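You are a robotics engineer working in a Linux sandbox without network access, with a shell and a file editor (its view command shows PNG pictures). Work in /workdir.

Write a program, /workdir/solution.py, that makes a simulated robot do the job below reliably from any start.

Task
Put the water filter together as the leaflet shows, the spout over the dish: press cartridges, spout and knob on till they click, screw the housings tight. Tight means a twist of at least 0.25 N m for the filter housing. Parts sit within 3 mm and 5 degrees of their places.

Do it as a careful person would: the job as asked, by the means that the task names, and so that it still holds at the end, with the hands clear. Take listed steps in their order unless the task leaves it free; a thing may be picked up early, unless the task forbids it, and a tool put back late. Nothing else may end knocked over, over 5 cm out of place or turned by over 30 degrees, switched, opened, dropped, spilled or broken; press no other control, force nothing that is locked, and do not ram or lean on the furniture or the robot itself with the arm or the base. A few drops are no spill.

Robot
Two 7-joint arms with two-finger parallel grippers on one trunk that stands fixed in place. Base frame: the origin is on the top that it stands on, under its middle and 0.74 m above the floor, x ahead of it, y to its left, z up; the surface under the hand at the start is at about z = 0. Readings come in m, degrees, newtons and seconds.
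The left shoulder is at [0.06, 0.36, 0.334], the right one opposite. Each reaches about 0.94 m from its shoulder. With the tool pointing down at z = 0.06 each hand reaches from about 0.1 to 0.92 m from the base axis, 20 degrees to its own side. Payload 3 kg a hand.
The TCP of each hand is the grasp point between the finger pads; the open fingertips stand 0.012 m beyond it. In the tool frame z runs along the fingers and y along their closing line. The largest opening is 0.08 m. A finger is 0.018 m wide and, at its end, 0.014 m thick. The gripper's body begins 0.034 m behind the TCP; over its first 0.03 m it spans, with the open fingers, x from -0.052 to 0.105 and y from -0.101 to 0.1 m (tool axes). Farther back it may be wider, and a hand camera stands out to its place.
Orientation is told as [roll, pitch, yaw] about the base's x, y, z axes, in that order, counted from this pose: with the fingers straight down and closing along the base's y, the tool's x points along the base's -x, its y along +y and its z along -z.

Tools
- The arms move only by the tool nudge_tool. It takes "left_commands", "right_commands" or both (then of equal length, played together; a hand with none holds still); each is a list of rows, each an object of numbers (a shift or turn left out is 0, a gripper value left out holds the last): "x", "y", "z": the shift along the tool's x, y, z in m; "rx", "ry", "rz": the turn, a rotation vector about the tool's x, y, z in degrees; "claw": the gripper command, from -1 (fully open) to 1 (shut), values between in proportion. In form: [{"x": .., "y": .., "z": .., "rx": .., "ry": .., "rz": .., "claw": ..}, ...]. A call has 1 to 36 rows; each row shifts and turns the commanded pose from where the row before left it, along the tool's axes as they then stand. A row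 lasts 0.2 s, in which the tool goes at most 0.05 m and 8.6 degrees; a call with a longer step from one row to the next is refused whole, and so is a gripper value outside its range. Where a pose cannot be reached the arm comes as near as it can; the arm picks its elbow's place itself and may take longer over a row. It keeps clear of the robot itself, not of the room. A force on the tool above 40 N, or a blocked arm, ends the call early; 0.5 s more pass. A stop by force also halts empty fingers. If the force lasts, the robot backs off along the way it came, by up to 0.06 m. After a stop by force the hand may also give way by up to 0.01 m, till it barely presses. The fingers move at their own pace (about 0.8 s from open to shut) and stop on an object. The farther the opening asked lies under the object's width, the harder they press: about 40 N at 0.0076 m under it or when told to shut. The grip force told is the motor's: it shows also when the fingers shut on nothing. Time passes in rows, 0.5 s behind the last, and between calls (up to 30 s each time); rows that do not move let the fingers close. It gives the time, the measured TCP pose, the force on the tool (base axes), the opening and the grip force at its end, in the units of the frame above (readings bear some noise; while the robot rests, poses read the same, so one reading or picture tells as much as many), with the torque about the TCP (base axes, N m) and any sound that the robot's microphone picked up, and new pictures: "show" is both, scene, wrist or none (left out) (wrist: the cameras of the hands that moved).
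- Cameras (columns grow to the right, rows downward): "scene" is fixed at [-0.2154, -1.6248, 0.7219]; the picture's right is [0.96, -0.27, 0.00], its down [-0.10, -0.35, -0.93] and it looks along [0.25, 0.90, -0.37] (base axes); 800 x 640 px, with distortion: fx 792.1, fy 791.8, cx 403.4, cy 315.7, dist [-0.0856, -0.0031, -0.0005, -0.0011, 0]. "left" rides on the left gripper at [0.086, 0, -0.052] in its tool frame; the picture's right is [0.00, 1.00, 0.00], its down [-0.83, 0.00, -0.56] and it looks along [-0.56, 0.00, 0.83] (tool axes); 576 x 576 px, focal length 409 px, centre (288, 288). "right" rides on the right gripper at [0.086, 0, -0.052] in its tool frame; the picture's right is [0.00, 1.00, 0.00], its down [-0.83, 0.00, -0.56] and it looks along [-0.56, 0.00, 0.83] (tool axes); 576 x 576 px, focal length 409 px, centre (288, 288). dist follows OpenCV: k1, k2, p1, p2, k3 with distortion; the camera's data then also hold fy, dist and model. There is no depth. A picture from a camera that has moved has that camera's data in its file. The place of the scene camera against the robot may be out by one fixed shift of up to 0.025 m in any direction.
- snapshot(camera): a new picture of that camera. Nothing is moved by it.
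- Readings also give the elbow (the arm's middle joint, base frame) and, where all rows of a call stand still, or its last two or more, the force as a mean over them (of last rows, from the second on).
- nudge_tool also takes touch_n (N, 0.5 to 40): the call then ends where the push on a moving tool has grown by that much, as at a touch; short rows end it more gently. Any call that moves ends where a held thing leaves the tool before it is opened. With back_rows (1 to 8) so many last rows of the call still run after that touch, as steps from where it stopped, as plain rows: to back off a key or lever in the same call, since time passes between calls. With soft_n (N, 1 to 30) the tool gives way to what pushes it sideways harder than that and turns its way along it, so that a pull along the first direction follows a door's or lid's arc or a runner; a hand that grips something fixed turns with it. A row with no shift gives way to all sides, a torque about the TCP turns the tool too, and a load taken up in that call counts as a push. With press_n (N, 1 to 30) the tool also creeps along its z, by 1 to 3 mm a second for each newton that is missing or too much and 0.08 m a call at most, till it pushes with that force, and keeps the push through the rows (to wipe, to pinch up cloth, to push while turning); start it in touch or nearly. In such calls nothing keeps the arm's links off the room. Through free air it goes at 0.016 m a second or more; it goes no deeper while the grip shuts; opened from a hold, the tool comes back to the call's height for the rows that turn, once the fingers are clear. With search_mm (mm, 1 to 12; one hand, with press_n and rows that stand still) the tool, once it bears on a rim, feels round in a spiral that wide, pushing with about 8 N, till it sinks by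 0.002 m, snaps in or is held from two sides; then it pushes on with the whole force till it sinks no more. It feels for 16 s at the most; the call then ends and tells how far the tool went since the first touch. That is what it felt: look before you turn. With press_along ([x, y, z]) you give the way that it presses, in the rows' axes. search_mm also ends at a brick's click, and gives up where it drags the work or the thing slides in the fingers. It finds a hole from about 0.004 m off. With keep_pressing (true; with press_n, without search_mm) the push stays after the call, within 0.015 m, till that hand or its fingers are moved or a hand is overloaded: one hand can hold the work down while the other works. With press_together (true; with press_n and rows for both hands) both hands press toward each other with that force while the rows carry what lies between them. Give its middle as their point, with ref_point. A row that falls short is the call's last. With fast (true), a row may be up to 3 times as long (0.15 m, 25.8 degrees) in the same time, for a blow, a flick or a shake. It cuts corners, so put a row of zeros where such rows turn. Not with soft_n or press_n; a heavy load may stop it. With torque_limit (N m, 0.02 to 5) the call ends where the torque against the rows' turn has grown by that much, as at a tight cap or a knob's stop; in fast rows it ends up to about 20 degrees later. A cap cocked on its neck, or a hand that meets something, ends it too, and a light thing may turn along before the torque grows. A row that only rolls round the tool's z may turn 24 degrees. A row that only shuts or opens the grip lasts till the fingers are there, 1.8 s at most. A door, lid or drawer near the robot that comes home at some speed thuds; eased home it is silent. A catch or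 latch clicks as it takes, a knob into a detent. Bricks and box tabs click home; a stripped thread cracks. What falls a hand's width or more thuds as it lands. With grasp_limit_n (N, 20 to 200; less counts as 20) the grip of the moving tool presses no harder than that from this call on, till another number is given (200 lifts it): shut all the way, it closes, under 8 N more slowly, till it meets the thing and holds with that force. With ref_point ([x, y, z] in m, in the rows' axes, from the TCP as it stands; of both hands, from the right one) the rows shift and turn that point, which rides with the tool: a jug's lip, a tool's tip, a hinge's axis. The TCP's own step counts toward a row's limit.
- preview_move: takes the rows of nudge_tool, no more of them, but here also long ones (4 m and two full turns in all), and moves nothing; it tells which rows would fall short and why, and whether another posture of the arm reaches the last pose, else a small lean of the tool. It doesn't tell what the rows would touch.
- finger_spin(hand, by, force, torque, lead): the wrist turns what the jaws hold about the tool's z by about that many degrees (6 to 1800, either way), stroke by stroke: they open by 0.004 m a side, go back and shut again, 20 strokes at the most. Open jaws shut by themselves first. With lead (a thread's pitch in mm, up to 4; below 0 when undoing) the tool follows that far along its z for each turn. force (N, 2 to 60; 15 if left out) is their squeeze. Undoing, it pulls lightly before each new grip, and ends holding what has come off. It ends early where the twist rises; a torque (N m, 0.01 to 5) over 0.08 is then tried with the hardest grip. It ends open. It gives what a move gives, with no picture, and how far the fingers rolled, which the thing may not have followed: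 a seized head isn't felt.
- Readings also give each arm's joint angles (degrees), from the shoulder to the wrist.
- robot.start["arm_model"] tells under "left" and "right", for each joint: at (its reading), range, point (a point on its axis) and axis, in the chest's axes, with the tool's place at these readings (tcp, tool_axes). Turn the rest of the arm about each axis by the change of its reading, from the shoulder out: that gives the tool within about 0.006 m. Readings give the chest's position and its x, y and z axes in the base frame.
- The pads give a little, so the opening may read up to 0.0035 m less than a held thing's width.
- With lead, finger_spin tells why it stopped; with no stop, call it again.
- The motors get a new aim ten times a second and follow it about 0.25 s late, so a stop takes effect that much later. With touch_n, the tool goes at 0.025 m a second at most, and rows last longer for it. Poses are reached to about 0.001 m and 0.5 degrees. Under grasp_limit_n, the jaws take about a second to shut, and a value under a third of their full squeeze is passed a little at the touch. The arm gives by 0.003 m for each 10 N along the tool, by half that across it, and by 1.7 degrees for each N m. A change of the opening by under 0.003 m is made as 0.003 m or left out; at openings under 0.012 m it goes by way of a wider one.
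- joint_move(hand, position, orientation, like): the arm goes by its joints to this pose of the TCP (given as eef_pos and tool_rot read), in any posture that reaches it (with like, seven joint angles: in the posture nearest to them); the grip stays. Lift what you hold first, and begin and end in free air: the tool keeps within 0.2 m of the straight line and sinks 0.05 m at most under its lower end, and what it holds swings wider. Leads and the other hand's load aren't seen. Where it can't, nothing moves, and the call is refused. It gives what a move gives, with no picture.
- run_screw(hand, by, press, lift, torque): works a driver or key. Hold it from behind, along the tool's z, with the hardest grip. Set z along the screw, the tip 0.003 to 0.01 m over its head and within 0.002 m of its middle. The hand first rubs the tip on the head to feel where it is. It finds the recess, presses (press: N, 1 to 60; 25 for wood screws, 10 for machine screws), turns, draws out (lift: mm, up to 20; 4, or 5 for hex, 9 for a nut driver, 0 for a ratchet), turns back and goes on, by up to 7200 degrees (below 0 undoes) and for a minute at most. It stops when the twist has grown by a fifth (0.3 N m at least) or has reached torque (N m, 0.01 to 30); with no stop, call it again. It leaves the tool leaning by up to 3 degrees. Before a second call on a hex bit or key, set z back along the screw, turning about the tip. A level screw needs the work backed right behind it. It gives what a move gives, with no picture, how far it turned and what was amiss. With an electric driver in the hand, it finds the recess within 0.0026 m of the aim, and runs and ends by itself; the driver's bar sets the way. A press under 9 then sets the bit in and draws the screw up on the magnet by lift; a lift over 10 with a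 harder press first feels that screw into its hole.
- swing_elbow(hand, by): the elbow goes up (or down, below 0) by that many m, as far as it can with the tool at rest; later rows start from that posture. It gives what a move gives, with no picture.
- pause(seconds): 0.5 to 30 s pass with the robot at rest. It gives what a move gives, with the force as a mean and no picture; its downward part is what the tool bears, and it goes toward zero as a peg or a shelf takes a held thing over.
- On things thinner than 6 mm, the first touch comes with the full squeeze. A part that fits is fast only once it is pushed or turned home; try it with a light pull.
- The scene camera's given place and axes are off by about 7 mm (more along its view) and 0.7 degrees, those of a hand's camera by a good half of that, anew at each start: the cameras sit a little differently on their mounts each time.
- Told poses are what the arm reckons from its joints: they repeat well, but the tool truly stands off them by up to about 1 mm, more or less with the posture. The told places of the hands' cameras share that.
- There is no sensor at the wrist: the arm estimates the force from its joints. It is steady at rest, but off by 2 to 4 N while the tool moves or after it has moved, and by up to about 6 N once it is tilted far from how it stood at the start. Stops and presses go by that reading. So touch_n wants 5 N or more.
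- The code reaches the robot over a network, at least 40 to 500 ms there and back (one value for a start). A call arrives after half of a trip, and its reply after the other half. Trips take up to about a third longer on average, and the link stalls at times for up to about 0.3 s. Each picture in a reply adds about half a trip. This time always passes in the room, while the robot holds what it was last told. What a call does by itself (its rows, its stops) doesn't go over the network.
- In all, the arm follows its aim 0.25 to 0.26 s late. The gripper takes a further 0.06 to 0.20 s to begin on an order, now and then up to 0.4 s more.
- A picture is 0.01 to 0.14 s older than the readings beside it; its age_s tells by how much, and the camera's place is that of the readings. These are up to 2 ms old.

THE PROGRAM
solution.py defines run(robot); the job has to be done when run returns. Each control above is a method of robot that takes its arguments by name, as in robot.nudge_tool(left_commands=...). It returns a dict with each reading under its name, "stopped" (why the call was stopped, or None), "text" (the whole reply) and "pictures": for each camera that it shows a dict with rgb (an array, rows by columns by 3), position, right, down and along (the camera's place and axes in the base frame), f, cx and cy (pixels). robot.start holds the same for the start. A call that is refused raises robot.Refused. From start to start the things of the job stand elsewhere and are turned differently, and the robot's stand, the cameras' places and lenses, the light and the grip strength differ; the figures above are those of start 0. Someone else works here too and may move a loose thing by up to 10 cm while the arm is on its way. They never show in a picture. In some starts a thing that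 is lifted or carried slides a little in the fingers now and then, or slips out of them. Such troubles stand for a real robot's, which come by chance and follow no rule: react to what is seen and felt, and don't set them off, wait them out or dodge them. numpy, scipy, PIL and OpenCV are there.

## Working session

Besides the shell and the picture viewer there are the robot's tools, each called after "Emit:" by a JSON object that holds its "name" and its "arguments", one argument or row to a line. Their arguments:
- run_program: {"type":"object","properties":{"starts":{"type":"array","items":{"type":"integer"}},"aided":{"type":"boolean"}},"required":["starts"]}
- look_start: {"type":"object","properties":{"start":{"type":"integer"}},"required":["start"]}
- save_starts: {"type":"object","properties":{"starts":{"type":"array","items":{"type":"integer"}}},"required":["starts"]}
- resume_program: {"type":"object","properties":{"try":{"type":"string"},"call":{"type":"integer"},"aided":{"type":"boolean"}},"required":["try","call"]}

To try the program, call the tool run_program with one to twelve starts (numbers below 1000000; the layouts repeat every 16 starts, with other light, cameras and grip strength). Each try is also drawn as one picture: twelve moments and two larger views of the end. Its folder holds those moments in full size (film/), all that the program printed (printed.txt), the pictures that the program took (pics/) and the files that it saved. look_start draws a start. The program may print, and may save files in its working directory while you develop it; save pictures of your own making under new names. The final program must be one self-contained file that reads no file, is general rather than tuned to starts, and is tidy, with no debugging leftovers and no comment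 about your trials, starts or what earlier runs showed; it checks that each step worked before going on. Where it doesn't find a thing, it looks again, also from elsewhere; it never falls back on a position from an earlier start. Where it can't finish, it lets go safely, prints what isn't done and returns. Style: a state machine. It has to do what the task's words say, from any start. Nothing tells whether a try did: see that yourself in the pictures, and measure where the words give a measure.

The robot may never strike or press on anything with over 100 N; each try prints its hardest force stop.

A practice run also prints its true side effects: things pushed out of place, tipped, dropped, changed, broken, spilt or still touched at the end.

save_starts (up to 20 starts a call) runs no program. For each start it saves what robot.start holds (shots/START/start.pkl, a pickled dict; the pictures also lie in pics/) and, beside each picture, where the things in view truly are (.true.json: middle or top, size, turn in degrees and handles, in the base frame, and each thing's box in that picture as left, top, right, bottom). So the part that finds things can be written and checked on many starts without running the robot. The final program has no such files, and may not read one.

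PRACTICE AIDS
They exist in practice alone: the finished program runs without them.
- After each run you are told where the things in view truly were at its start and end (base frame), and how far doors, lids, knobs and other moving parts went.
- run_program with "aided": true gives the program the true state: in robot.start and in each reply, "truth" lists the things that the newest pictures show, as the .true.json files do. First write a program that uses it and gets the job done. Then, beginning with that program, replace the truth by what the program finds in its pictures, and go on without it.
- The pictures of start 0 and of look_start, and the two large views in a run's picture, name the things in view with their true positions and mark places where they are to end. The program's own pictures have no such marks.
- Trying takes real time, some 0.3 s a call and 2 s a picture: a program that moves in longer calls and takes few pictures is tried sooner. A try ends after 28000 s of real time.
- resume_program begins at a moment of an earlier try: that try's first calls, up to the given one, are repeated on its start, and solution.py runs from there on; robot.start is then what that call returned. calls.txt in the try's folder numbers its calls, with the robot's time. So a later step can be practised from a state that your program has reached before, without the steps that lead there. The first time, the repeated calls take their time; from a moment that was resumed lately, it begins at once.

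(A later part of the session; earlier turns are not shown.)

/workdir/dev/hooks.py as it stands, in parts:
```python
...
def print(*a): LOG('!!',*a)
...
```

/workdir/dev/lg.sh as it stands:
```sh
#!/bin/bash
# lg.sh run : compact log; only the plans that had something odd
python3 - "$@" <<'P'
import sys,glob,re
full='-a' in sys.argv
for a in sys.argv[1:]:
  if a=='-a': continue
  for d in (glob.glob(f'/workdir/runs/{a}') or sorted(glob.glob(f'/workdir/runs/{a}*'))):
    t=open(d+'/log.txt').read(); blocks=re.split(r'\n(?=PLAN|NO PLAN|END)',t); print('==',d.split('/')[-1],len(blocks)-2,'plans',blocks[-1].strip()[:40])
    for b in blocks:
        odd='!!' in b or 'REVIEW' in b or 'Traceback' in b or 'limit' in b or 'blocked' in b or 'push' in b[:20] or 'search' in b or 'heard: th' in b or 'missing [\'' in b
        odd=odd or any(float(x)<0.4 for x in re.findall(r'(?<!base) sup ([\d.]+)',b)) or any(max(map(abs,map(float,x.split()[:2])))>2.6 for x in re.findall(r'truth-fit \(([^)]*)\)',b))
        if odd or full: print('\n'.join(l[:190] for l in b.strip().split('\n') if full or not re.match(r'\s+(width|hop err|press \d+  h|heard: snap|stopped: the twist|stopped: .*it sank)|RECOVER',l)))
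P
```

```bash
cd /workdir; bash dev/lg.sh 041_start149 | grep -v seatfit | cut -c1-170 | head -150
```

```text
== 041_start149 26 plans END clock 1669 real 2198
PLAN 308s push right green cartridge at [0.191 0.315 0.017] [0.029 0.042 0.   ] [-0.27  0.42 -0.87]
!! hop off 11.0
   v33 appro d(-0.7 1.7 0.0) turn 1 sup 0.72 truth-fit (-0.0 -1.8 -0.1)
   orient green 0.00
   feel off (-0.1 -0.4 0.2)
LOOK_AGAIN
   preview 1 of 8 right hand would fall short: row 3, 4, 5, 6, 7, 8 (row 3: the arm would meet the other arm; short by 0.018 m and 0.0 degrees; no clear posture reaches t
!! Setback: the way is out of reach
   (v35 in look_again)
   feel off (0.1 0.1 -0.1)
SURVEY
   orient housi 0.73
   orient housi 0.59
   orient white -0.95
SURVEYED ['white', 'black', 'green'] missing [] base (410.3 130.1 0.0) ['(1.0 -4.1 9.3)', '(3.8 2.3 -1.0)']
PLAN 472s right white cartridge at [0.213 0.067 0.042] grip z52 tilt 0 -> seat
   v53 appro d(-0.0 0.0 0.0) turn 0 sup 0.81 truth-fit (0.1 -0.2 0.5)
   v54 fit white d(1.1 -0.0 2.4) rot[ 0 -7  0] sup 0.80 truth-fit (0.1 1.9 2.9)
   feel off (-0.6 0.8 14.3)
   stopped: stopped in row 16 (right hand): the force on the tool passed its limit at 42 N (the readings are from after the stop); the commanded pose is now the measured 
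   feel off (0.3 0.3 24.1)
   stopped: stopped in row 13 (right hand): the force on the tool passed its limit at 43 N (the readings are from after the stop); the commanded pose is now the measured 
   feel off (0.3 0.2 24.0)
   stopped: stopped in row 7 (right hand): the force on the tool passed its limit at 44 N (the readings are from after the stop); the commanded pose is now the measured o
   feel off (0.2 0.0 24.1)
!! Setback: the white cartridge doesn't click
   (v55 in press)
   feel off (0.0 0.3 -0.4)
   v56 fit white d(1.1 -0.2 -0.5) rot[ 0 -1  0] sup 0.79 truth-fit (-1.2 2.1 2.3)
   feel off (-0.2 1.1 14.4)
   stopped: stopped in row 16 (right hand): the force on the tool passed its limit at 41 N (the readings are from after the stop); the commanded pose is now the measured 
   feel off (0.3 0.1 23.9)
   stopped: stopped in row 13 (right hand): the force on the tool passed its limit at 42 N (the readings are from after the stop); the commanded pose is now the measured 
   feel off (0.5 0.3 24.0)
   stopped: stopped in row 8 (right hand): the force on the tool passed its limit at 44 N (the readings are from after the stop); the commanded pose is now the measured o
   feel off (0.3 0.2 24.0)
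!! Setback: the white cartridge doesn't click
   (v57 in press)
   feel off (-0.2 0.2 -0.5)
   v58 fit white d(0.5 -0.3 0.3) rot[ 0 -1  0] sup 0.83 truth-fit (-3.3 1.0 2.7)
   feel off (-0.8 0.6 13.3)
   stopped: stopped in row 15 (right hand): the force on the tool passed its limit at 41 N (the readings are from after the stop); the commanded pose is now the measured 
   feel off (0.3 0.1 23.7)
   stopped: stopped in row 15 (right hand): the force on the tool passed its limit at 44 N (the readings are from after the stop); the commanded pose is now the measured 
   feel off (0.1 0.4 24.0)
   stopped: stopped in row 9 (right hand): the force on the tool passed its limit at 43 N (the readings are from after the stop); the commanded pose is now the measured o
   feel off (0.2 0.8 23.9)
!! Setback: the white cartridge doesn't click
   (v59 in press)
   feel off (0.0 -0.8 -0.7)
   v60 fit white d(-0.6 0.3 0.0) rot[ 0 -1  0] sup 0.83 truth-fit (-2.8 1.8 2.7)
   feel off (0.6 -0.6 5.6)
   v61 check d(2.6 -2.4 -0.0) turn 0 sup 0.68 truth-fit (0.4 -0.7 0.5)
PLAN 663s left black cartridge at [0.377 0.544 0.017] grip z69 tilt 48 -> up
   v65 appro d(-0.6 -0.5 -0.0) turn 1 sup 0.04 truth-fit (-19.9 77.6 -0.1)
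!! Setback: the black cartridge isn't where it was
   (v66 in approach)
LOOK_AGAIN
PLAN 702s left black cartridge at [0.358 0.619 0.017] grip z69 tilt 60 -> up
   v71 appro d(-0.7 2.1 -0.0) turn 0 sup 0.90 truth-fit (-0.3 -0.5 -0.1)
   v72 fit black d(-0.6 -0.8 -0.2) rot[0 0 0] sup 0.30 truth-fit (-2.1 1.3 -0.4)
   feel off (0.6 0.4 7.0)
   v73 check d(1.4 0.1 -0.0) turn 0 sup 0.96 truth-fit (-1.4 0.8 0.5)
PLAN 1086s left housing at [0.53  0.47  0.049] grip z92 tilt 0 -> seat
   v95 appro d(-0.1 1.0 -0.0) turn 0 sup 0.80 truth-fit (-0.4 -0.6 -0.0)
   v96 fit housi d(-0.7 -0.0 0.0) rot[-1  0  0] sup 0.81 truth-fit (0.8 0.8 0.5)
   v96 fit base d(0.6 -0.6 -0.4) rot[0 0 0] sup 1.00 
   feel off (-0.9 -0.3 8.8)
   stopped: the grip shut on nothing
   screwed (1100, 0.5) (140.0, False) h 27.4 ['fingers rolled: 140.0']
   stopped: the jaws are shut, and hold nothing
   screwed (1100, 0.5) (0.0, False) h 27.4 ['fingers rolled: 0.0']
   stopped: the jaws are shut, and hold nothing
   screwed (1100, 0.5) (0.0, False) h 27.4 ['fingers rolled: 0.0']
   stopped: the jaws are shut, and hold nothing
   screwed (-1400, 1.0) (0.0, False) h 27.4 ['fingers rolled: 0.0']
!! Setback: the housing doesn't screw down
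   (v97 in screw)
   feel off (0.2 0.1 -0.5)
LOOK_AGAIN
PLAN 1423s left dish at [ 0.137 -0.074  0.01 ] grip z24 tilt 10 -> seat
   v110 appro d(0.9 0.6 -0.0) turn 0 sup 0.90 truth-fit (-0.6 -1.0 0.0)
   v111 fit dish d(-0.8 -0.6 0.8) rot[0 2 0] sup 0.85 truth-fit (0.1 -1.9 2.1)
   feel off (0.1 -0.3 8.6)
   press 10 {'search_mm': 4} h -1.1  touch: [-0.0004, 0.0007, -0.0075]
   v112 check d(0.1 -0.5 0.1) turn 0 sup 0.93 truth-fit (-0.5 -0.6 -0.1)
PLAN 1576s right knob at [0.249 0.09  0.013] grip z19 tilt 10 -> seat
   v122 appro d(-0.2 0.5 -0.0) turn 0 sup 1.00 truth-fit (0.2 0.2 -0.0)
   v123 fit knob d(-1.1 -0.3 0.4) rot[ 0 -1  0] sup 0.79 truth-fit (0.8 -1.3 -0.4)
   v123 fit base d(0.9 -0.2 0.6) rot[0 0 0] sup 0.97 
   feel off (0.3 0.2 15.0)
   press 10 {'search_mm': 4} h 0.7  touch: [-0.0018, 0.0011, -0.0118]
LEAVE
```

```bash
cd /workdir; grep -v seatfit runs/041_start149/log.txt | awk '/PLAN 4[0-9][0-9]s/,/PLAN 13[0-9][0-9]s/' | cut -c1-140 | grep -v "^   stopped: stopped in row.*limit" | head -150
```

```text
PLAN 406s right white cartridge at [0.282 0.313 0.017] grip z69 tilt 60 -> up
   v50 appro d(-0.9 2.1 0.0) turn 0 sup 0.83 truth-fit (-0.8 -0.7 -0.1)
   width 0.0324
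   v51 fit white d(-1.4 -0.3 1.0) rot[ 0 -1  0] sup 0.60 truth-fit (-0.7 0.5 2.7)
   feel off (0.2 -0.3 3.9)
   v52 check d(2.9 -2.9 -0.0) turn 0 sup 0.97 truth-fit (0.1 -0.2 0.5)
PLAN 472s right white cartridge at [0.213 0.067 0.042] grip z52 tilt 0 -> seat
   v53 appro d(-0.0 0.0 0.0) turn 0 sup 0.81 truth-fit (0.1 -0.2 0.5)
   width 0.0331
   v54 fit white d(1.1 -0.0 2.4) rot[ 0 -7  0] sup 0.80 truth-fit (0.1 1.9 2.9)
   feel off (-0.6 0.8 14.3)
   press 15  h 3.6 
   press 22  h 3.4 
   press 30  h 3.3 
   press 30  h 3.1 
   feel off (0.3 0.3 24.1)
   feel off (0.3 0.2 24.0)
   feel off (0.2 0.0 24.1)
!! Setback: the white cartridge doesn't click
   (v55 in press)
RECOVER
   feel off (0.0 0.3 -0.4)
   v56 fit white d(1.1 -0.2 -0.5) rot[ 0 -1  0] sup 0.79 truth-fit (-1.2 2.1 2.3)
   feel off (-0.2 1.1 14.4)
   press 15  h 3.9 
   press 22  h 3.9 
   press 30  h 3.7 
   press 30  h 3.7 
   feel off (0.3 0.1 23.9)
   feel off (0.5 0.3 24.0)
   feel off (0.3 0.2 24.0)
!! Setback: the white cartridge doesn't click
   (v57 in press)
RECOVER
   feel off (-0.2 0.2 -0.5)
   v58 fit white d(0.5 -0.3 0.3) rot[ 0 -1  0] sup 0.83 truth-fit (-3.3 1.0 2.7)
   feel off (-0.8 0.6 13.3)
   press 15  h 4.3 
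   press 22  h 4.2 
   press 30  h 3.8 
   press 30  h 3.9 
   feel off (0.3 0.1 23.7)
   feel off (0.1 0.4 24.0)
   feel off (0.2 0.8 23.9)
!! Setback: the white cartridge doesn't click
   (v59 in press)
RECOVER
   feel off (0.0 -0.8 -0.7)
   v60 fit white d(-0.6 0.3 0.0) rot[ 0 -1  0] sup 0.83 truth-fit (-2.8 1.8 2.7)
   feel off (0.6 -0.6 5.6)
   v61 check d(2.6 -2.4 -0.0) turn 0 sup 0.68 truth-fit (0.4 -0.7 0.5)
PLAN 610s left white cartridge at [0.213 0.068 0.042] grip z52 tilt 0 -> seat
   hop err 1.0
   hop err 2.0
   hop err 0.0
   v62 appro d(0.9 -0.7 -0.0) turn 0 sup 0.69 truth-fit (-0.5 0.0 0.5)
   width 0.0331
   v63 fit white d(0.1 -0.8 0.3) rot[ 0 -2  0] sup 0.91 truth-fit (0.5 0.5 0.1)
   v63 fit base d(0.3 -0.2 -0.9) rot[0 0 0] sup 0.89 
   feel off (0.3 -0.6 12.8)
   press 15  h 5.7 
   heard: snap
   press 22  h 1.2 
PLAN 663s left black cartridge at [0.377 0.544 0.017] grip z69 tilt 48 -> up
   v65 appro d(-0.6 -0.5 -0.0) turn 1 sup 0.04 truth-fit (-19.9 77.6 -0.1)
!! Setback: the black cartridge isn't where it was
   (v66 in approach)
LOOK_AGAIN
   hop err 1.0
   hop err 3.0
PLAN 702s left black cartridge at [0.358 0.619 0.017] grip z69 tilt 60 -> up
   hop err 3.0
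   hop err 2.0
   hop err 1.0
   v71 appro d(-0.7 2.1 -0.0) turn 0 sup 0.90 truth-fit (-0.3 -0.5 -0.1)
   width 0.0328
   v72 fit black d(-0.6 -0.8 -0.2) rot[0 0 0] sup 0.30 truth-fit (-2.1 1.3 -0.4)
   feel off (0.6 0.4 7.0)
   v73 check d(1.4 0.1 -0.0) turn 0 sup 0.96 truth-fit (-1.4 0.8 0.5)
PLAN 750s left black cartridge at [0.371 0.57  0.042] grip z52 tilt 0 -> seat
   v74 appro d(-0.6 0.8 -0.0) turn 0 sup 0.83 truth-fit (-0.7 0.0 0.5)
   width 0.0331
   v75 fit black d(1.0 -0.5 0.1) rot[ 0 -1  0] sup 0.88 truth-fit (0.3 0.7 -0.1)
   feel off (0.3 -0.4 8.7)
   press 15  h 4.6 
   heard: snap
   press 22  h 1.0 
PLAN 788s left green cartridge at [0.217 0.352 0.017] grip z8 tilt 140 -> lie
   v77 appro d(0.0 0.1 -0.0) turn 0 sup 0.84 truth-fit (-1.9 1.2 -0.1)
   width 0.0331
   v78 fit green d(-1.0 -0.4 -1.2) rot[ 0 -1  0] sup 1.00 truth-fit (-0.1 1.0 0.1)
   feel off (1.1 -0.6 6.0)
   v79 check d(1.1 -0.9 -0.0) turn 0 sup 0.91 truth-fit (-0.1 0.8 -0.1)
PLAN 826s left green cartridge at [0.371 0.529 0.017] grip z69 tilt 48 -> up
   v80 appro d(2.0 1.2 -0.0) turn 0 sup 0.97 truth-fit (-2.0 -0.4 -0.1)
   width 0.0331
   v81 fit green d(0.9 -0.7 -0.6) rot[ 0 -1  0] sup 1.00 truth-fit (-1.0 0.1 -0.3)
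   feel off (0.2 0.6 6.5)
   v82 check d(0.5 0.1 -0.0) turn 0 sup 0.93 truth-fit (-0.5 0.8 0.5)
PLAN 871s left green cartridge at [0.37  0.53  0.042] grip z52 tilt 0 -> seat
   v83 appro d(-0.5 1.2 -0.0) turn 0 sup 0.66 truth-fit (-0.0 -0.4 0.5)
   width 0.0331
   v84 fit green d(0.1 -0.6 0.7) rot[0 0 0] sup 0.99 truth-fit (0.0 -0.0 0.1)
   feel off (-0.4 -0.5 12.8)
   press 15  h 6.2 
   press 22  h 4.2 
   heard: snap
   press 30  h 0.7 
PLAN 912s left housing at [0.491 0.367 0.028] grip z49 tilt 75 -> up
   v86 appro d(-0.9 2.1 -0.0) turn 1 sup 0.77 truth-fit (-0.8 0.4 -0.2)
   width 0.0551
   v87 fit housi d(-1.1 -0.6 0.4) rot[0 2 0] sup 1.00 truth-fit (-1.1 1.7 0.4)
   feel off (1.1 -0.0 6.8)
   v88 check d(2.6 1.4 -0.0) turn 0 sup 0.85 truth-fit (-1.6 1.5 0.0)
PLAN 947s left housing at [0.373 0.511 0.049] grip z92 tilt 0 -> seat
   v89 appro d(-0.7 0.6 -0.0) turn 0 sup 0.86 truth-fit (-1.0 0.9 0.0)
   width 0.0547
   v90 fit housi d(-0.0 -0.1 0.4) rot[-1  0  0] sup 0.90 truth-fit (-0.9 1.0 0.6)
   feel off (0.7 0.1 9.9)
   stopped: the twist at the wrist rose to the torque asked for
   screwed (1100, 0.5) (897.0, True) h -0.4 ['fingers rolled: 897.0']
PLAN 1042s left housing at [0.602 0.477 0.028] grip z82 tilt 48 -> up
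   v92 appro d(-0.3 2.3 0.0) turn 0 sup 0.76 truth-fit (-2.3 -0.4 -0.2)
   width 0.0558
   v93 fit housi d(1.3 -0.8 0.7) rot[0 1 0] sup 0.82 truth-fit (1.2 0.1 1.0)
   feel off (-0.2 -0.1 5.9)
   v94 check d(-0.5 -0.5 0.0) turn 0 sup 0.71 truth-fit (-0.5 0.4 -0.0)
PLAN 1086s left housing at [0.53  0.47  0.049] grip z92 tilt 0 -> seat
   v95 appro d(-0.1 1.0 -0.0) turn 0 sup 0.80 truth-fit (-0.4 -0.6 -0.0)
   width 0.0547
   v96 fit housi d(-0.7 -0.0 0.0) rot[-1  0  0] sup 0.81 truth-fit (0.8 0.8 0.5)
   v96 fit base d(0.6 -0.6 -0.4) rot[0 0 0] sup 1.00 
   feel off (-0.9 -0.3 8.8)
   stopped: the grip shut on nothing
   screwed (1100, 0.5) (140.0, False) h 27.4 ['fingers rolled: 140.0']
   stopped: the jaws are shut, and hold nothing
   screwed (1100, 0.5) (0.0, False) h 27.4 ['fingers rolled: 0.0']
   stopped: the jaws are shut, and hold nothing
   screwed (1100, 0.5) (0.0, False) h 27.4 ['fingers rolled: 0.0']
   stopped: the jaws are shut, and hold nothing
   screwed (-1400, 1.0) (0.0, False) h 27.4 ['fingers rolled: 0.0']
!! Setback: the housing doesn't screw down
   (v97 in screw)
RECOVER
   feel off (0.2 0.1 -0.5)
LOOK_AGAIN
PLAN 1188s right housing at [0.418 0.185 0.095] grip z92 tilt 0 -> seat
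   v102 appro d(0.6 0.6 -0.0) turn 0 sup 0.81 truth-fit (-0.6 -0.3 0.5)
   width 0.0547
   stopped: the twist at the wrist rose to the torque asked for
```

```bash
cd /workdir; cat dev/rv.py; grep -v seatfit runs/041_start150/log.txt | awk '/PLAN.*spout/,/END/' | cut -c1-150 | head -120
```

```text
import sys; sys.path.insert(0,'/workdir/dev')
from lib import *
import pickle
def rundir(r): return sorted(glob.glob(f'/workdir/runs/{r}*'),key=len)[0]
def getview(r,n):
    d=pickle.load(open(rundir(r)+'/view%03d.pkl'%n,'rb')); p=dict(d['pic']); p['rgb']=cv2.imdecode(p['rgb'],cv2.IMREAD_COLOR)
    c=Camera(); c.error=d['error']; c.calibrated=True; v=View(p,c,d['tool'],d['width']); v.d=d
    W=World()
    for t,P,k in zip(W.things,d['things'],d['seats']): t.put(P); t.seat=None if k is None else W.seats[k]
    part=None if d['part'] is None else W.things[d['part']]
    if d['hold'] is not None: part.put(d['tool']@invert(d['hold']))
    return v,W,part
def getplanner(r,n):
    v,W,part=getview(r,n)
    class R: start=pickle.load(open(rundir(r)+'/start.pkl','rb'))
    arms=[Arm(R,h) for h in('left','right')]
    for a,(p,q) in zip(arms,v.d['arms']): a.pose,a.posture=p,q
    return v,W,part,arms,Planner(W,arms)
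def dots(v,shape,pose,solids,im,col=(0,255,255)):
    for q in visible_outline(v,shape,pose,solids)[1]: cv2.circle(im,tuple(np.round(q*16).astype(int)),12,col,-1,cv2.LINE_AA,4)
if __name__=='__main__':
    ims=[]
    for a in sys.argv[2:]:
        r,n=a.split(':') if ':' in a else (sys.argv[1],a); v,W,part=getview(r,int(n)); im=v.rgb[...,::-1].copy()
        if part is not None and part.pose is not None: dots(v,part.shape,part.pose,W.solids(part),im)
        im=cv2.flip(im,-1) if 0 else im; cv2.putText(im,n+' '+v.d['state'],(5,20),0,0.7,(0,0,255),2); ims.append(im)
    tile(ims,3 if len(ims)!=4 else 2)
PLAN 242s left spout at [ 0.522 -0.152  0.008] grip z145 tilt 94 -> lie
   v30 appro d(0.5 0.3 0.0) turn 1 sup 0.73 truth-fit (-2.3 1.3 0.7)
   width 0.0086
   v31 fit spout d(1.9 2.5 -4.2) rot[1 2 0] sup 1.00 truth-fit (2.2 -0.7 -2.8)
   feel off (0.8 0.3 9.7)
   v32 check d(5.1 -0.4 0.0) turn 1 sup 0.82 truth-fit (-2.2 0.0 0.7)
PLAN 280s left black cartridge at [0.308 0.317 0.017] grip z69 tilt 60 -> up
   v33 appro d(-0.7 -1.1 -0.0) turn 1 sup 0.82 truth-fit (0.1 -0.4 -0.1)
   width 0.0327
   hop err 2.0
   hop err 1.0
   hop err 0.0
   v34 fit black d(-1.5 0.9 -0.6) rot[0 1 0] sup 0.55 truth-fit (-0.6 1.8 1.8)
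   feel off (-0.9 0.3 4.7)
   v35 check d(0.3 1.3 -0.0) turn 0 sup 0.82 truth-fit (-1.3 0.5 0.5)
PLAN 331s left black cartridge at [0.39  0.351 0.042] grip z52 tilt 0 -> seat
   v36 appro d(-0.7 0.6 0.0) turn 0 sup 0.93 truth-fit (-0.6 -0.0 0.5)
   width 0.0332
   v37 fit black d(0.1 1.0 -1.3) rot[ 0 -1  0] sup 0.87 truth-fit (-0.5 -0.3 -0.7)
   feel off (0.5 -1.0 13.3)
   press 15  h 5.5 
   press 22  h 2.2 
   stopped: stopped in row 3 (left hand): the force on the tool passed its limit at 40 N (the readings are from after the stop); the commanded pose is
   heard: snap
   press 30  h 0.9 
PLAN 372s left green cartridge at [0.366 0.204 0.017] grip z69 tilt 90 -> up
   v39 appro d(-1.5 -1.6 -0.0) turn 0 sup 0.78 truth-fit (0.7 0.1 -0.1)
   width 0.0327
   v40 fit green d(-1.3 0.3 -2.2) rot[0 1 0] sup 0.84 truth-fit (1.3 -2.4 2.4)
   feel off (0.0 -0.2 4.4)
   v41 check d(0.0 0.7 -0.0) turn 0 sup 0.72 truth-fit (1.0 -1.9 0.5)
PLAN 416s right green cartridge at [0.37  0.251 0.042] grip z52 tilt 0 -> seat
   v42 appro d(2.1 -1.7 -0.0) turn 0 sup 0.73 truth-fit (-1.1 -0.2 0.5)
   width 0.0329
   v43 fit green d(0.1 -0.4 0.1) rot[ 0 -1  0] sup 0.57 truth-fit (-1.0 0.0 0.0)
   feel off (0.4 0.2 11.3)
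   press 15  h 4.1 
   heard: snap
   press 22  h 0.1 
PLAN 469s right housing at [0.156 0.124 0.028] grip z82 tilt 60 -> lie
   v45 appro d(-0.9 -1.2 -0.0) turn 0 sup 0.84 truth-fit (-0.0 0.2 -1.2)
   width 0.0548
   v46 fit housi d(0.5 0.2 0.7) rot[0 0 0] sup 0.87 truth-fit (0.2 0.1 -0.1)
   feel off (-0.2 0.0 5.0)
   v47 check d(-0.5 0.2 -0.0) turn 0 sup 0.92 truth-fit (0.5 0.6 -0.2)
PLAN 508s right white cartridge at [0.283 0.065 0.017] grip z69 tilt 48 -> up
   hop err 0.0
   hop err 1.0
   v48 appro d(-0.4 -0.4 -0.0) turn 0 sup 1.00 truth-fit (-0.5 -0.4 -0.1)
   width 0.0332
   v49 fit white d(-1.9 -0.2 0.2) rot[ 0  1 -1] sup 0.95 truth-fit (0.3 0.9 -1.5)
   feel off (1.5 -0.3 7.6)
   v50 check d(0.7 -0.8 0.0) turn 0 sup 0.90 truth-fit (1.3 0.6 0.5)
PLAN 558s right white cartridge at [0.231 0.049 0.043] grip z52 tilt 0 -> seat
   v51 appro d(1.1 1.1 -0.0) turn 0 sup 0.85 truth-fit (0.2 -0.5 0.5)
   width 0.0329
   v52 fit white d(-0.3 -0.1 -0.4) rot[ 0 -1  0] sup 0.98 truth-fit (-0.4 0.6 -0.4)
   feel off (-0.7 0.3 11.7)
   press 15  h 5.5 
   heard: snap
   press 22  h 0.7 
PLAN 595s right housing at [0.515 0.203 0.028] grip z82 tilt 60 -> up
   v54 appro d(-0.9 -1.2 -0.0) turn 0 sup 0.92 truth-fit (-0.3 0.3 -0.2)
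   width 0.0551
   v55 fit housi d(0.2 -0.1 1.8) rot[0 1 0] sup 0.69 truth-fit (0.9 0.9 1.1)
   feel off (0.6 0.3 6.2)
   v56 check d(-0.0 -0.3 0.0) turn 0 sup 0.75 truth-fit (1.0 0.0 -0.0)
PLAN 633s right housing at [0.23  0.07  0.049] grip z92 tilt 0 -> seat
   v57 appro d(0.7 -0.1 -0.0) turn 0 sup 0.75 truth-fit (0.4 0.2 0.0)
   width 0.0554
   v58 fit housi d(-0.3 -0.4 -0.9) rot[1 0 0] sup 0.85 truth-fit (-0.4 -0.0 -0.2)
   feel off (-0.5 -0.5 10.1)
   stopped: the twist at the wrist rose to the torque asked for
   screwed (1100, 0.5) (902.0, True) h 0.1 ['fingers rolled: 902.0']
PLAN 731s right housing at [0.369 0.27  0.028] grip z82 tilt 48 -> up
   v60 appro d(0.3 0.1 0.0) turn 0 sup 0.94 truth-fit (0.2 0.5 -0.2)
   width 0.0548
   v61 fit housi d(-1.3 -0.2 2.0) rot[0 0 0] sup 0.75 truth-fit (0.2 -0.9 0.5)
   feel off (0.0 -0.3 6.0)
   v62 check d(0.5 -0.7 0.0) turn 0 sup 0.80 truth-fit (-0.5 0.4 -0.0)
PLAN 772s right housing at [0.371 0.27  0.049] grip z92 tilt 0 -> seat
   v63 appro d(0.0 0.2 -0.0) turn 0 sup 0.83 truth-fit (-0.5 0.2 -0.0)
   feel off (-0.4 1.2 17.5)
!! Setback: the fingers met something
   (v64 in approach)
RECOVER
   feel off (-0.1 0.0 0.5)
LOOK_AGAIN
   hop err 1.0
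   hop err 3.0
   hop err 1.0
   hop err 1.0
PLAN 820s right housing at [0.43  0.241 0.049] grip z92 tilt 0 -> seat
   v69 appro d(0.0 -0.3 -0.0) turn 0 sup 0.90 truth-fit (-0.7 0.2 0.0)
   width 0.0551
   v70 fit housi d(0.0 0.2 -0.5) rot[0 0 0] sup 0.67 truth-fit (-0.3 0.6 0.1)
   feel off (-0.2 -0.2 9.8)
   screwed (1100, 0.5) (971.0, False) h -0.8 ['fingers rolled: 971.0']
   stopped: the twist at the wrist rose to the torque asked for
   screwed (1100, 0.5) (320.0, True) h -0.7 ['fingers rolled: 320.0']
PLAN 998s right housing at [0.145 0.222 0.028] grip z82 tilt 48 -> up
   v72 appro d(-0.0 -1.5 0.0) turn 0 sup 0.93 truth-fit (-0.2 -0.0 -0.2)
   width 0.0554
   v73 fit housi d(-1.4 -0.4 1.1) rot[0 1 0] sup 0.84 truth-fit (0.4 1.2 0.5)
   feel off (-0.5 0.5 5.9)
   v74 check d(-0.8 1.0 -0.0) turn 0 sup 0.79 truth-fit (-0.2 -0.3 0.0)
PLAN 1049s right housing at [0.209 0.071 0.049] grip z92 tilt 0 -> seat
   v75 appro d(0.2 0.2 -0.0) turn 0 sup 0.76 truth-fit (-0.5 -0.4 0.0)
   width 0.0551
   v76 fit housi d(0.2 -0.3 -0.1) rot[0 0 0] sup 0.80 truth-fit (-0.1 -0.0 0.1)
   v76 fit base d(-0.2 0.4 -0.7) rot[0 0 0] sup 0.99 
   feel off (-0.2 -0.9 10.3)
   stopped: the twist at the wrist rose to the torque asked for
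   screwed (1100, 0.5) (903.0, True) h 0.5 ['fingers rolled: 903.0']
PLAN 1147s left dish at [ 0.21 -0.14  0.01] grip z24 tilt 20 -> seat
   v78 appro d(-1.5 -1.4 -0.0) turn 0 sup 0.79 truth-fit (-0.7 -0.8 0.0)
   width 0.0543
   v79 fit dish d(2.4 0.9 -2.2) rot[ 0 -1  0] sup 0.69 truth-fit (-0.7 0.3 -2.5)
   v79 fit dish d(0.6 -0.4 -0.5) rot[0 0 1] sup 0.91 truth-fit (-1.1 0.8 -0.3)
   v79 fit base d(0.7 -0.6 -0.2) rot[0 0 0] sup 0.81 
```

```bash
cd /workdir; grep -v seatfit runs/041_start150/log.txt | awk '/PLAN 11[5-9][0-9]s/,/END/' | cut -c1-150 | head -120; echo; grep -v seatfit runs/041_start143/log.txt | grep -B12 -A8 "doesn't click" | cut -c1-150
```

```text
PLAN 1195s left spout at [0.512 0.396 0.008] grip z90 tilt 80 -> up
   v81 appro d(-2.8 -0.2 -0.0) turn 1 sup 0.70 truth-fit (0.6 0.2 0.7)
   width 0.0073
   v82 fit spout d(-1.1 1.9 -2.8) rot[-1  0  0] sup 0.75 truth-fit (-1.4 1.3 3.4)
   feel off (-0.5 0.5 3.4)
   v83 check d(-0.2 -3.5 -0.0) turn 0 sup 0.68 truth-fit (-1.9 6.4 -0.2)
PLAN 1239s left spout at [0.487 0.381 0.075] grip z125 tilt 0 -> seat
   v84 appro d(-1.0 5.9 -0.0) turn 0 sup 0.63 truth-fit (-0.8 0.4 -0.2)
PLAN 1250s left spout at [0.486 0.387 0.075] grip z125 tilt 0 -> seat
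   v85 appro d(0.3 0.1 0.0) turn 0 sup 0.71 truth-fit (-1.1 0.3 -0.2)
   width 0.0084
   v86 fit spout d(0.0 -1.7 -3.2) rot[0 1 0] sup 0.49 truth-fit (5.9 3.9 -28.3)
   v86 fit base d(1.0 0.1 -0.5) rot[0 0 0] sup 0.98 
   feel off (-0.3 -0.6 28.9)
   press 10 {'search_mm': 4} h 25.3  touch: [-0.0019, -0.003, -0.0014]
   press 15  h 25.3 
   press 22  h 25.2 
   press 30  h 23.3 
   press 30  h 22.9 
!! Setback: the spout doesn't click
   (v87 in press)
RECOVER
   feel off (0.1 2.8 -10.3)
   v88 fit spout d(-0.8 0.6 -3.9) rot[1 1 0] sup 0.42 truth-fit (11.5 5.7 -29.3)
   v88 fit base d(0.9 -0.2 -0.4) rot[0 0 0] sup 0.92 
   feel off (0.5 -0.3 2.2)
   press 10 {'search_mm': 4} h 27.0  touch: [0.0006, -0.0031, -0.0002]
   press 15  h 26.8 
   press 22  h 26.9 
   press 30  h 26.4 
   press 30  h 25.8 
!! Setback: the spout doesn't click
   (v89 in press)
RECOVER
   feel off (-0.5 3.0 -10.2)
   v90 fit spout d(-0.8 0.1 -3.5) rot[1 1 0] sup 0.50 truth-fit (13.2 6.0 -32.2)
   v90 fit base d(0.9 0.0 -0.3) rot[0 0 0] sup 0.93 
   feel off (-0.2 -0.0 4.9)
   press 10 {'search_mm': 4} h 30.0  touch: [-0.0016, -0.0003, 0.0002]
   press 15  h 29.9 
   press 22  h 29.8 
   press 30  h 25.5 
   stopped: stopped in row 1 (left hand): the force on the tool passed its limit at 40 N (the readings are from after the stop); the commanded pose is
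   press 30  h 25.0 
!! Setback: the spout doesn't click
   (v91 in press)
RECOVER
   feel off (0.1 -0.4 0.0)
   v92 fit spout d(-0.7 -0.9 -0.4) rot[0 0 0] sup 0.41 truth-fit (9.0 7.1 -29.7)
   feel off (0.5 0.0 5.6)
   v93 check d(0.0 0.0 0.0) turn 0 sup 0.00 truth-fit (-39.1 111.9 -65.2)
!! Setback: the spout isn't where it was put
LOOK_AGAIN
PLAN 1474s left spout at [0.429 0.458 0.008] grip z90 tilt 90 -> up
   v102 appro d(-0.5 -1.5 -0.0) turn 0 sup 0.79 truth-fit (-0.9 -0.3 1.7)
   width 0.0070
   v103 fit spout d(-2.2 1.2 0.5) rot[0 0 0] sup 0.69 truth-fit (0.2 -2.5 4.9)
   feel off (1.2 0.4 2.1)
   v104 check d(6.3 -1.6 -0.0) turn 0 sup 0.58 truth-fit (-4.2 0.9 -0.2)
PLAN 1522s left spout at [0.448 0.469 0.075] grip z125 tilt 0 -> seat
   v105 appro d(-4.4 -1.0 -0.0) turn 0 sup 0.61 truth-fit (0.2 1.8 -0.2)
   width 0.0084
   v106 fit spout d(2.2 0.9 -0.1) rot[0 0 0] sup 0.83 truth-fit (0.6 0.3 -0.8)
   v106 fit base d(-0.5 -0.3 0.7) rot[0 0 0] sup 0.90 
   feel off (0.1 -0.2 3.7)
   press 15  h 1.6 
   press 22  h 1.6 
   stopped: stopped in row 4 (left hand): the force on the tool passed its limit at 40 N (the readings are from after the stop); the commanded pose is
   heard: snap
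   press 30  h 0.5 
PLAN 1569s left knob at [ 0.333 -0.26   0.013] grip z19 tilt 10 -> seat
   v108 appro d(-0.2 -0.5 0.0) turn 0 sup 0.76 truth-fit (0.1 0.2 -0.0)
   width 0.0284
   v109 fit knob d(-0.4 0.3 -1.1) rot[0 0 0] sup 0.75 truth-fit (1.3 -0.2 -1.7)
   feel off (-0.6 -0.3 14.3)
   stopped: stopped in row 8 (left hand): it sank and bears again, or is held from two sides; the commanded pose is now the measured one
   press 10 {'search_mm': 4} h 2.6  touch: [-0.0001, 0.0003, -0.0097]
   press 15  h 2.5 
   heard: snap
   press 22  h 1.4 
LEAVE
END clock 1660 real 2156

   v74 check d(0.1 0.3 0.0) turn 0 sup 0.74 truth-fit (0.9 -0.7 0.5)
PLAN 766s right green cartridge at [0.23  0.071 0.043] grip z52 tilt 0 -> seat
   v75 appro d(1.3 0.2 -0.0) turn 0 sup 0.72 truth-fit (-0.4 -0.8 0.5)
   width 0.0329
   v76 fit green d(-0.3 0.1 0.6) rot[ 0 -1  0] sup 0.66 truth-fit (0.2 -0.6 -18.6)
   feel off (0.4 0.2 3.3)
   stopped: stopped in row 8 (right hand): it sank and bears again, or is held from two sides; the commanded pose is now the measured one
   press 10 {'search_mm': 4} h 22.3  touch: [0.0034, 0.0007, -0.0055]
   press 15  h 22.3 
   press 22  h 22.2 
   press 30  h 22.2 
   press 30  h 22.0 
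!! Setback: the green cartridge doesn't click
   (v77 in press)
RECOVER
   feel off (-1.5 -0.9 -2.3)
   v78 fit green d(0.2 -0.0 0.4) rot[0 0 0] sup 0.69 truth-fit (0.3 -0.9 -17.5)
   feel off (0.6 0.9 3.1)
   stopped: stopped in row 8 (right hand): it sank and bears again, or is held from two sides; the commanded pose is now the measured one
   press 10 {'search_mm': 4} h 22.2  touch: [-0.0035, 0.0019, -0.0055]
   press 15  h 22.1 
```

```bash
cd /workdir; ls runs | sed 's/_.*//' | uniq -c | tr '\n' ' '; du -sh runs; df -h . | tail -1; python3 - <<'E'
import glob,re
n=0;bad=[]
for f in sorted(glob.glob('runs/0[34]*/log.txt')):
    for l in open(f):
        m=re.match(r'\s+v(\d+) fit (\w+) d\(([^)]*)\) rot\[([^]]*)\] sup ([\d.]+) truth-fit \(([^)]*)\)',l)
        if m:
            n+=1; e=[float(x) for x in m[6].split()]; d=[float(x) for x in m[3].split()]; r=[int(x) for x in m[4].split()]
            if max(map(abs,e))>5.5 or max(map(abs,d))>6 or max(map(abs,r))>5: bad.append((f.split('/')[1],m[1],m[2],m[3],m[4],m[5],m[6]))
print(n,len(bad))
for b in bad: print(*b,sep=' | ')
E
```

```text
      1 002       1 003       1 004       1 005       1 006       1 007       1 008       1 009       1 010       1 011       1 012       1 013       1 014       2 015       7 016       7 017       1 018       1 019       2 020       2 021       2 022       4 023       1 024       6 025       2 026       6 027       1 028       1 029       6 030       4 031      12 032      12 033       4 034      12 035       8 036       1 037       1 038      12 039       1 040      12 041 12G	runs
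/dev/vda        252G   14G   69G  17% /
1578 83
030_start13 | 87 | dish | -0.4 -0.5 0.2 |  1 -1 -1 | 0.70 | -10.2 1.0 0.7
030_start13 | 89 | dish | 0.9 0.9 1.2 | -2  3  0 | 0.42 | -0.2 -9.2 3.0
030_start13 | 92 | spout | -1.5 -0.7 -2.6 | -1  7  0 | 0.92 | 0.4 0.6 -2.2
030_start15 | 28 | spout | -6.1 -0.2 7.6 |  0 -6  0 | 0.76 | -1.8 -4.0 8.9
030_start15 | 55 | white | 1.2 0.1 1.6 | 0 0 0 | 0.72 | 0.8 0.3 -17.1
030_start33 | 72 | housi | 0.6 -0.8 1.4 |  0  1 -1 | 0.45 | 0.1 0.3 8.4
031_start14 | 78 | dish | 0.7 -0.2 -1.0 |  0 -9  0 | 0.64 | 1.1 -0.7 -1.1
031_start36 | 93 | spout | 0.5 1.1 -1.2 | 0 5 0 | 0.22 | 10.1 11.5 -7.1
031_start36 | 95 | spout | 3.3 -0.1 2.2 | -1  9  1 | 0.36 | 10.1 9.1 -1.6
031_start36 | 97 | spout | 0.9 -0.7 1.0 | 0 3 0 | 0.40 | 12.3 4.7 -3.0
031_start36 | 100 | spout | 0.4 -0.4 -0.9 | -1  4  0 | 0.90 | 0.2 0.0 -6.2
031_start38 | 63 | green | 0.0 0.0 0.0 | 0 0 0 | 0.00 | 0.2 -8.4 -35.1
031_start38 | 65 | green | 0.0 -0.0 0.0 | 0 0 0 | 0.00 | 3.7 -7.2 -35.3
031_start38 | 111 | dish | 0.1 -1.3 0.1 |  0 -7  0 | 0.57 | 1.2 1.0 0.1
031_start41 | 28 | spout | 2.7 -1.5 3.2 | 0 3 0 | 0.30 | 4.9 5.5 -17.8
031_start41 | 86 | dish | 4.0 -0.0 -3.0 |  0 -6  0 | 0.66 | 1.2 -1.9 -4.0
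032_start50 | 81 | dish | 0.2 0.3 -0.4 |  0 -7  0 | 0.63 | 0.4 -0.1 -0.1
032_start51 | 76 | dish | 4.7 -0.3 -3.0 |  0 -6  0 | 0.65 | 1.2 -0.3 -5.1
032_start53 | 56 | green | -0.5 -0.4 0.3 |  0 -1  0 | 0.54 | -0.7 0.4 -19.2
032_start56 | 76 | dish | -1.3 -0.2 1.1 | 0 1 0 | 0.48 | 0.5 -11.6 3.0
032_start56 | 78 | dish | -0.7 -0.3 0.1 | 0 0 0 | 0.32 | 0.5 -11.4 3.6
032_start56 | 78 | dish | -2.6 -0.5 1.0 |  0 -2  0 | 0.54 | 0.5 -6.1 5.8
032_start56 | 81 | dish | 1.0 0.1 -1.2 |  0 -7  0 | 0.53 | 0.3 -0.7 -0.9
032_start61 | 95 | spout | -1.5 -1.0 6.3 |  0 -1  0 | 0.57 | -5.0 -0.6 8.8
033_start57 | 28 | spout | -0.4 0.5 -3.7 | -1  5  1 | 0.38 | -3.7 12.9 -6.3
033_start62 | 79 | dish | 0.6 0.5 -0.7 |  0 -9  0 | 0.68 | -0.6 0.3 -0.3
033_start68 | 89 | spout | 0.7 0.4 -5.1 | 0 1 0 | 0.69 | 0.2 0.3 -5.9
033_start71 | 90 | dish | 1.8 -0.3 -0.5 |  0 -6  0 | 0.59 | 1.3 -0.8 -0.7
033_start72 | 84 | dish | -1.2 -0.7 1.0 | 0 2 0 | 0.58 | 0.6 -6.3 2.3
033_start72 | 86 | dish | 2.1 0.3 -1.8 |  0 -2  0 | 0.32 | 4.0 -5.7 -1.2
033_start72 | 89 | dish | 0.7 0.1 -0.2 |  0 -9  0 | 0.58 | 0.5 -0.7 -1.1
034_start117 | 54 | white | -0.2 0.4 0.3 | 0 0 0 | 0.89 | 0.3 1.0 -18.2
034_start117 | 94 | housi | 3.9 -0.3 0.8 | -1 -3  2 | 0.49 | 4.6 0.1 -14.9
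034_start69 | 93 | dish | 0.6 0.1 -1.2 |   0 -10   0 | 0.72 | 0.2 -2.1 -1.4
034_start85 | 88 | dish | 0.8 0.2 -0.2 |  0 -9  0 | 0.65 | 0.0 0.4 -0.9
035_start80 | 71 | white | -0.9 -0.2 -0.8 | 0 1 0 | 0.20 | -10.4 6.2 -11.0
035_start80 | 73 | white | -1.1 -0.3 -0.8 | 0 1 0 | 0.25 | -11.6 0.2 -11.4
035_start80 | 79 | white | -3.1 -0.3 11.2 | 0 3 0 | 0.67 | -0.1 0.4 -7.3
035_start80 | 159 | dish | 3.5 0.1 -3.4 |  0 -7  0 | 0.67 | 1.8 -1.4 -4.8
035_start81 | 47 | green | -0.2 -0.4 0.8 | 0 0 0 | 0.63 | 1.4 0.7 -18.3
035_start81 | 107 | spout | 1.6 0.7 -1.0 | 0 1 0 | 0.30 | 47.4 1.1 3.7
035_start81 | 110 | spout | 0.7 0.4 0.2 | 0 0 0 | 0.45 | 47.1 -3.4 1.4
035_start81 | 121 | knob | 0.5 -0.1 7.0 | 0 1 0 | 0.89 | -0.4 -0.4 -1.0
035_start87 | 34 | black | -0.3 0.1 1.2 | 0 0 0 | 1.00 | 0.5 0.3 -17.2
035_start87 | 42 | white | -0.5 0.1 0.6 |  0 -6  0 | 1.00 | 0.6 1.9 -0.8
035_start87 | 97 | dish | 0.9 -0.1 -0.6 |  0 -6  0 | 0.75 | -0.1 0.4 -0.8
035_start89 | 28 | spout | 1.4 -0.7 2.0 | 0 2 0 | 0.37 | 2.8 3.7 -10.6
035_start90 | 87 | dish | -0.1 -0.3 -0.1 | -1  0  0 | 0.68 | -6.0 0.9 0.5
036_start105 | 152 | green | -1.2 0.7 0.7 | 0 0 0 | 0.52 | 0.5 0.9 -18.6
036_start105 | 154 | green | -0.6 -0.4 0.4 |  0 -1  0 | 0.57 | -0.6 0.3 -17.3
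036_start109 | 83 | housi | -2.9 -2.0 0.8 |  0 -5  0 | 0.16 | -5.1 -8.3 2.2
036_start109 | 85 | housi | -7.8 -1.3 5.3 |  0 -2  0 | 0.07 | -6.1 -7.3 5.9
039_start121 | 43 | spout | 1.8 -0.1 3.5 | 0 1 0 | 0.38 | 5.7 0.8 -16.0
039_start122 | 45 | black | -0.0 -0.0 -0.0 | 0 0 0 | 0.00 | 2.4 4.7 -33.7
039_start122 | 47 | black | -0.0 -0.0 -0.0 | 0 0 0 | 0.00 | 2.9 4.7 -33.8
039_start126 | 52 | green | -0.5 -0.5 0.5 |  1 -1  0 | 0.63 | -1.5 -0.9 -18.2
039_start126 | 54 | green | 0.7 1.0 0.4 | 0 0 0 | 0.54 | -0.6 -1.2 -17.6
039_start126 | 103 | dish | 1.3 0.4 -1.5 |   0 -10   0 | 0.66 | -0.3 -0.6 -0.4
039_start127 | 59 | black | 0.7 0.1 1.8 | 0 0 0 | 1.00 | -0.4 0.7 -16.7
039_start127 | 68 | white | 1.0 -0.0 1.6 |  0 -1  0 | 0.70 | -0.7 -1.0 -36.0
039_start128 | 120 | dish | 5.2 0.2 -3.5 |  0 -4  0 | 0.59 | 2.5 -2.6 -5.6
039_start129 | 52 | black | 0.1 -0.4 2.6 | 0 0 0 | 0.89 | 0.3 0.4 -16.4
039_start130 | 59 | white | -0.3 0.0 4.7 | 0 1 0 | 0.74 | -0.8 0.6 -29.8
039_start130 | 95 | dish | 0.2 0.4 -0.7 |  0 -8  0 | 0.59 | -0.1 0.4 0.2
039_start131 | 76 | dish | 3.8 0.1 -3.3 |  0 -7  0 | 0.65 | 0.9 -1.0 -4.9
039_start131 | 79 | spout | -2.0 0.0 5.6 | 0 3 1 | 0.88 | -0.5 -1.3 7.4
041_start141 | 76 | dish | 0.0 -0.0 -0.6 |  0 -9  0 | 0.62 | -0.3 -0.4 -1.1
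041_start142 | 76 | dish | 0.3 -0.1 0.1 |  0 -9  0 | 0.68 | 1.0 -1.1 -0.8
041_start143 | 76 | green | -0.3 0.1 0.6 |  0 -1  0 | 0.66 | 0.2 -0.6 -18.6
041_start143 | 78 | green | 0.2 -0.0 0.4 | 0 0 0 | 0.69 | 0.3 -0.9 -17.5
041_start143 | 113 | dish | 1.2 -0.0 -1.0 |   0 -10   0 | 0.64 | 0.3 0.1 -0.4
041_start145 | 82 | spout | -0.9 -0.3 -3.3 | 0 0 0 | 0.64 | -0.8 -1.2 -29.8
041_start146 | 83 | dish | 0.1 -1.0 0.0 |  0 -7  0 | 0.59 | 0.2 1.2 -0.6
041_start147 | 49 | white | -4.2 -0.8 9.1 |  1 -7  0 | 0.35 | -11.5 -15.4 -7.0
041_start147 | 51 | white | -6.6 1.3 3.5 |  0 -6  0 | 0.51 | -8.9 -6.5 -10.5
041_start147 | 87 | spout | -0.7 -1.2 4.5 |  0 -1  1 | 0.89 | -0.8 0.6 6.5
041_start149 | 54 | white | 1.1 -0.0 2.4 |  0 -7  0 | 0.80 | 0.1 1.9 2.9
041_start149 | 117 | spout | 1.0 -0.1 -6.7 | -1  0  0 | 0.76 | -0.2 -1.2 -6.7
041_start150 | 86 | spout | 0.0 -1.7 -3.2 | 0 1 0 | 0.49 | 5.9 3.9 -28.3
041_start150 | 88 | spout | -0.8 0.6 -3.9 | 1 1 0 | 0.42 | 11.5 5.7 -29.3
041_start150 | 90 | spout | -0.8 0.1 -3.5 | 1 1 0 | 0.50 | 13.2 6.0 -32.2
041_start150 | 92 | spout | -0.7 -0.9 -0.4 | 0 0 0 | 0.41 | 9.0 7.1 -29.7
041_start151 | 92 | dish | 1.9 0.1 -0.5 |  0 -6  0 | 0.67 | 0.3 -1.4 -0.5
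```

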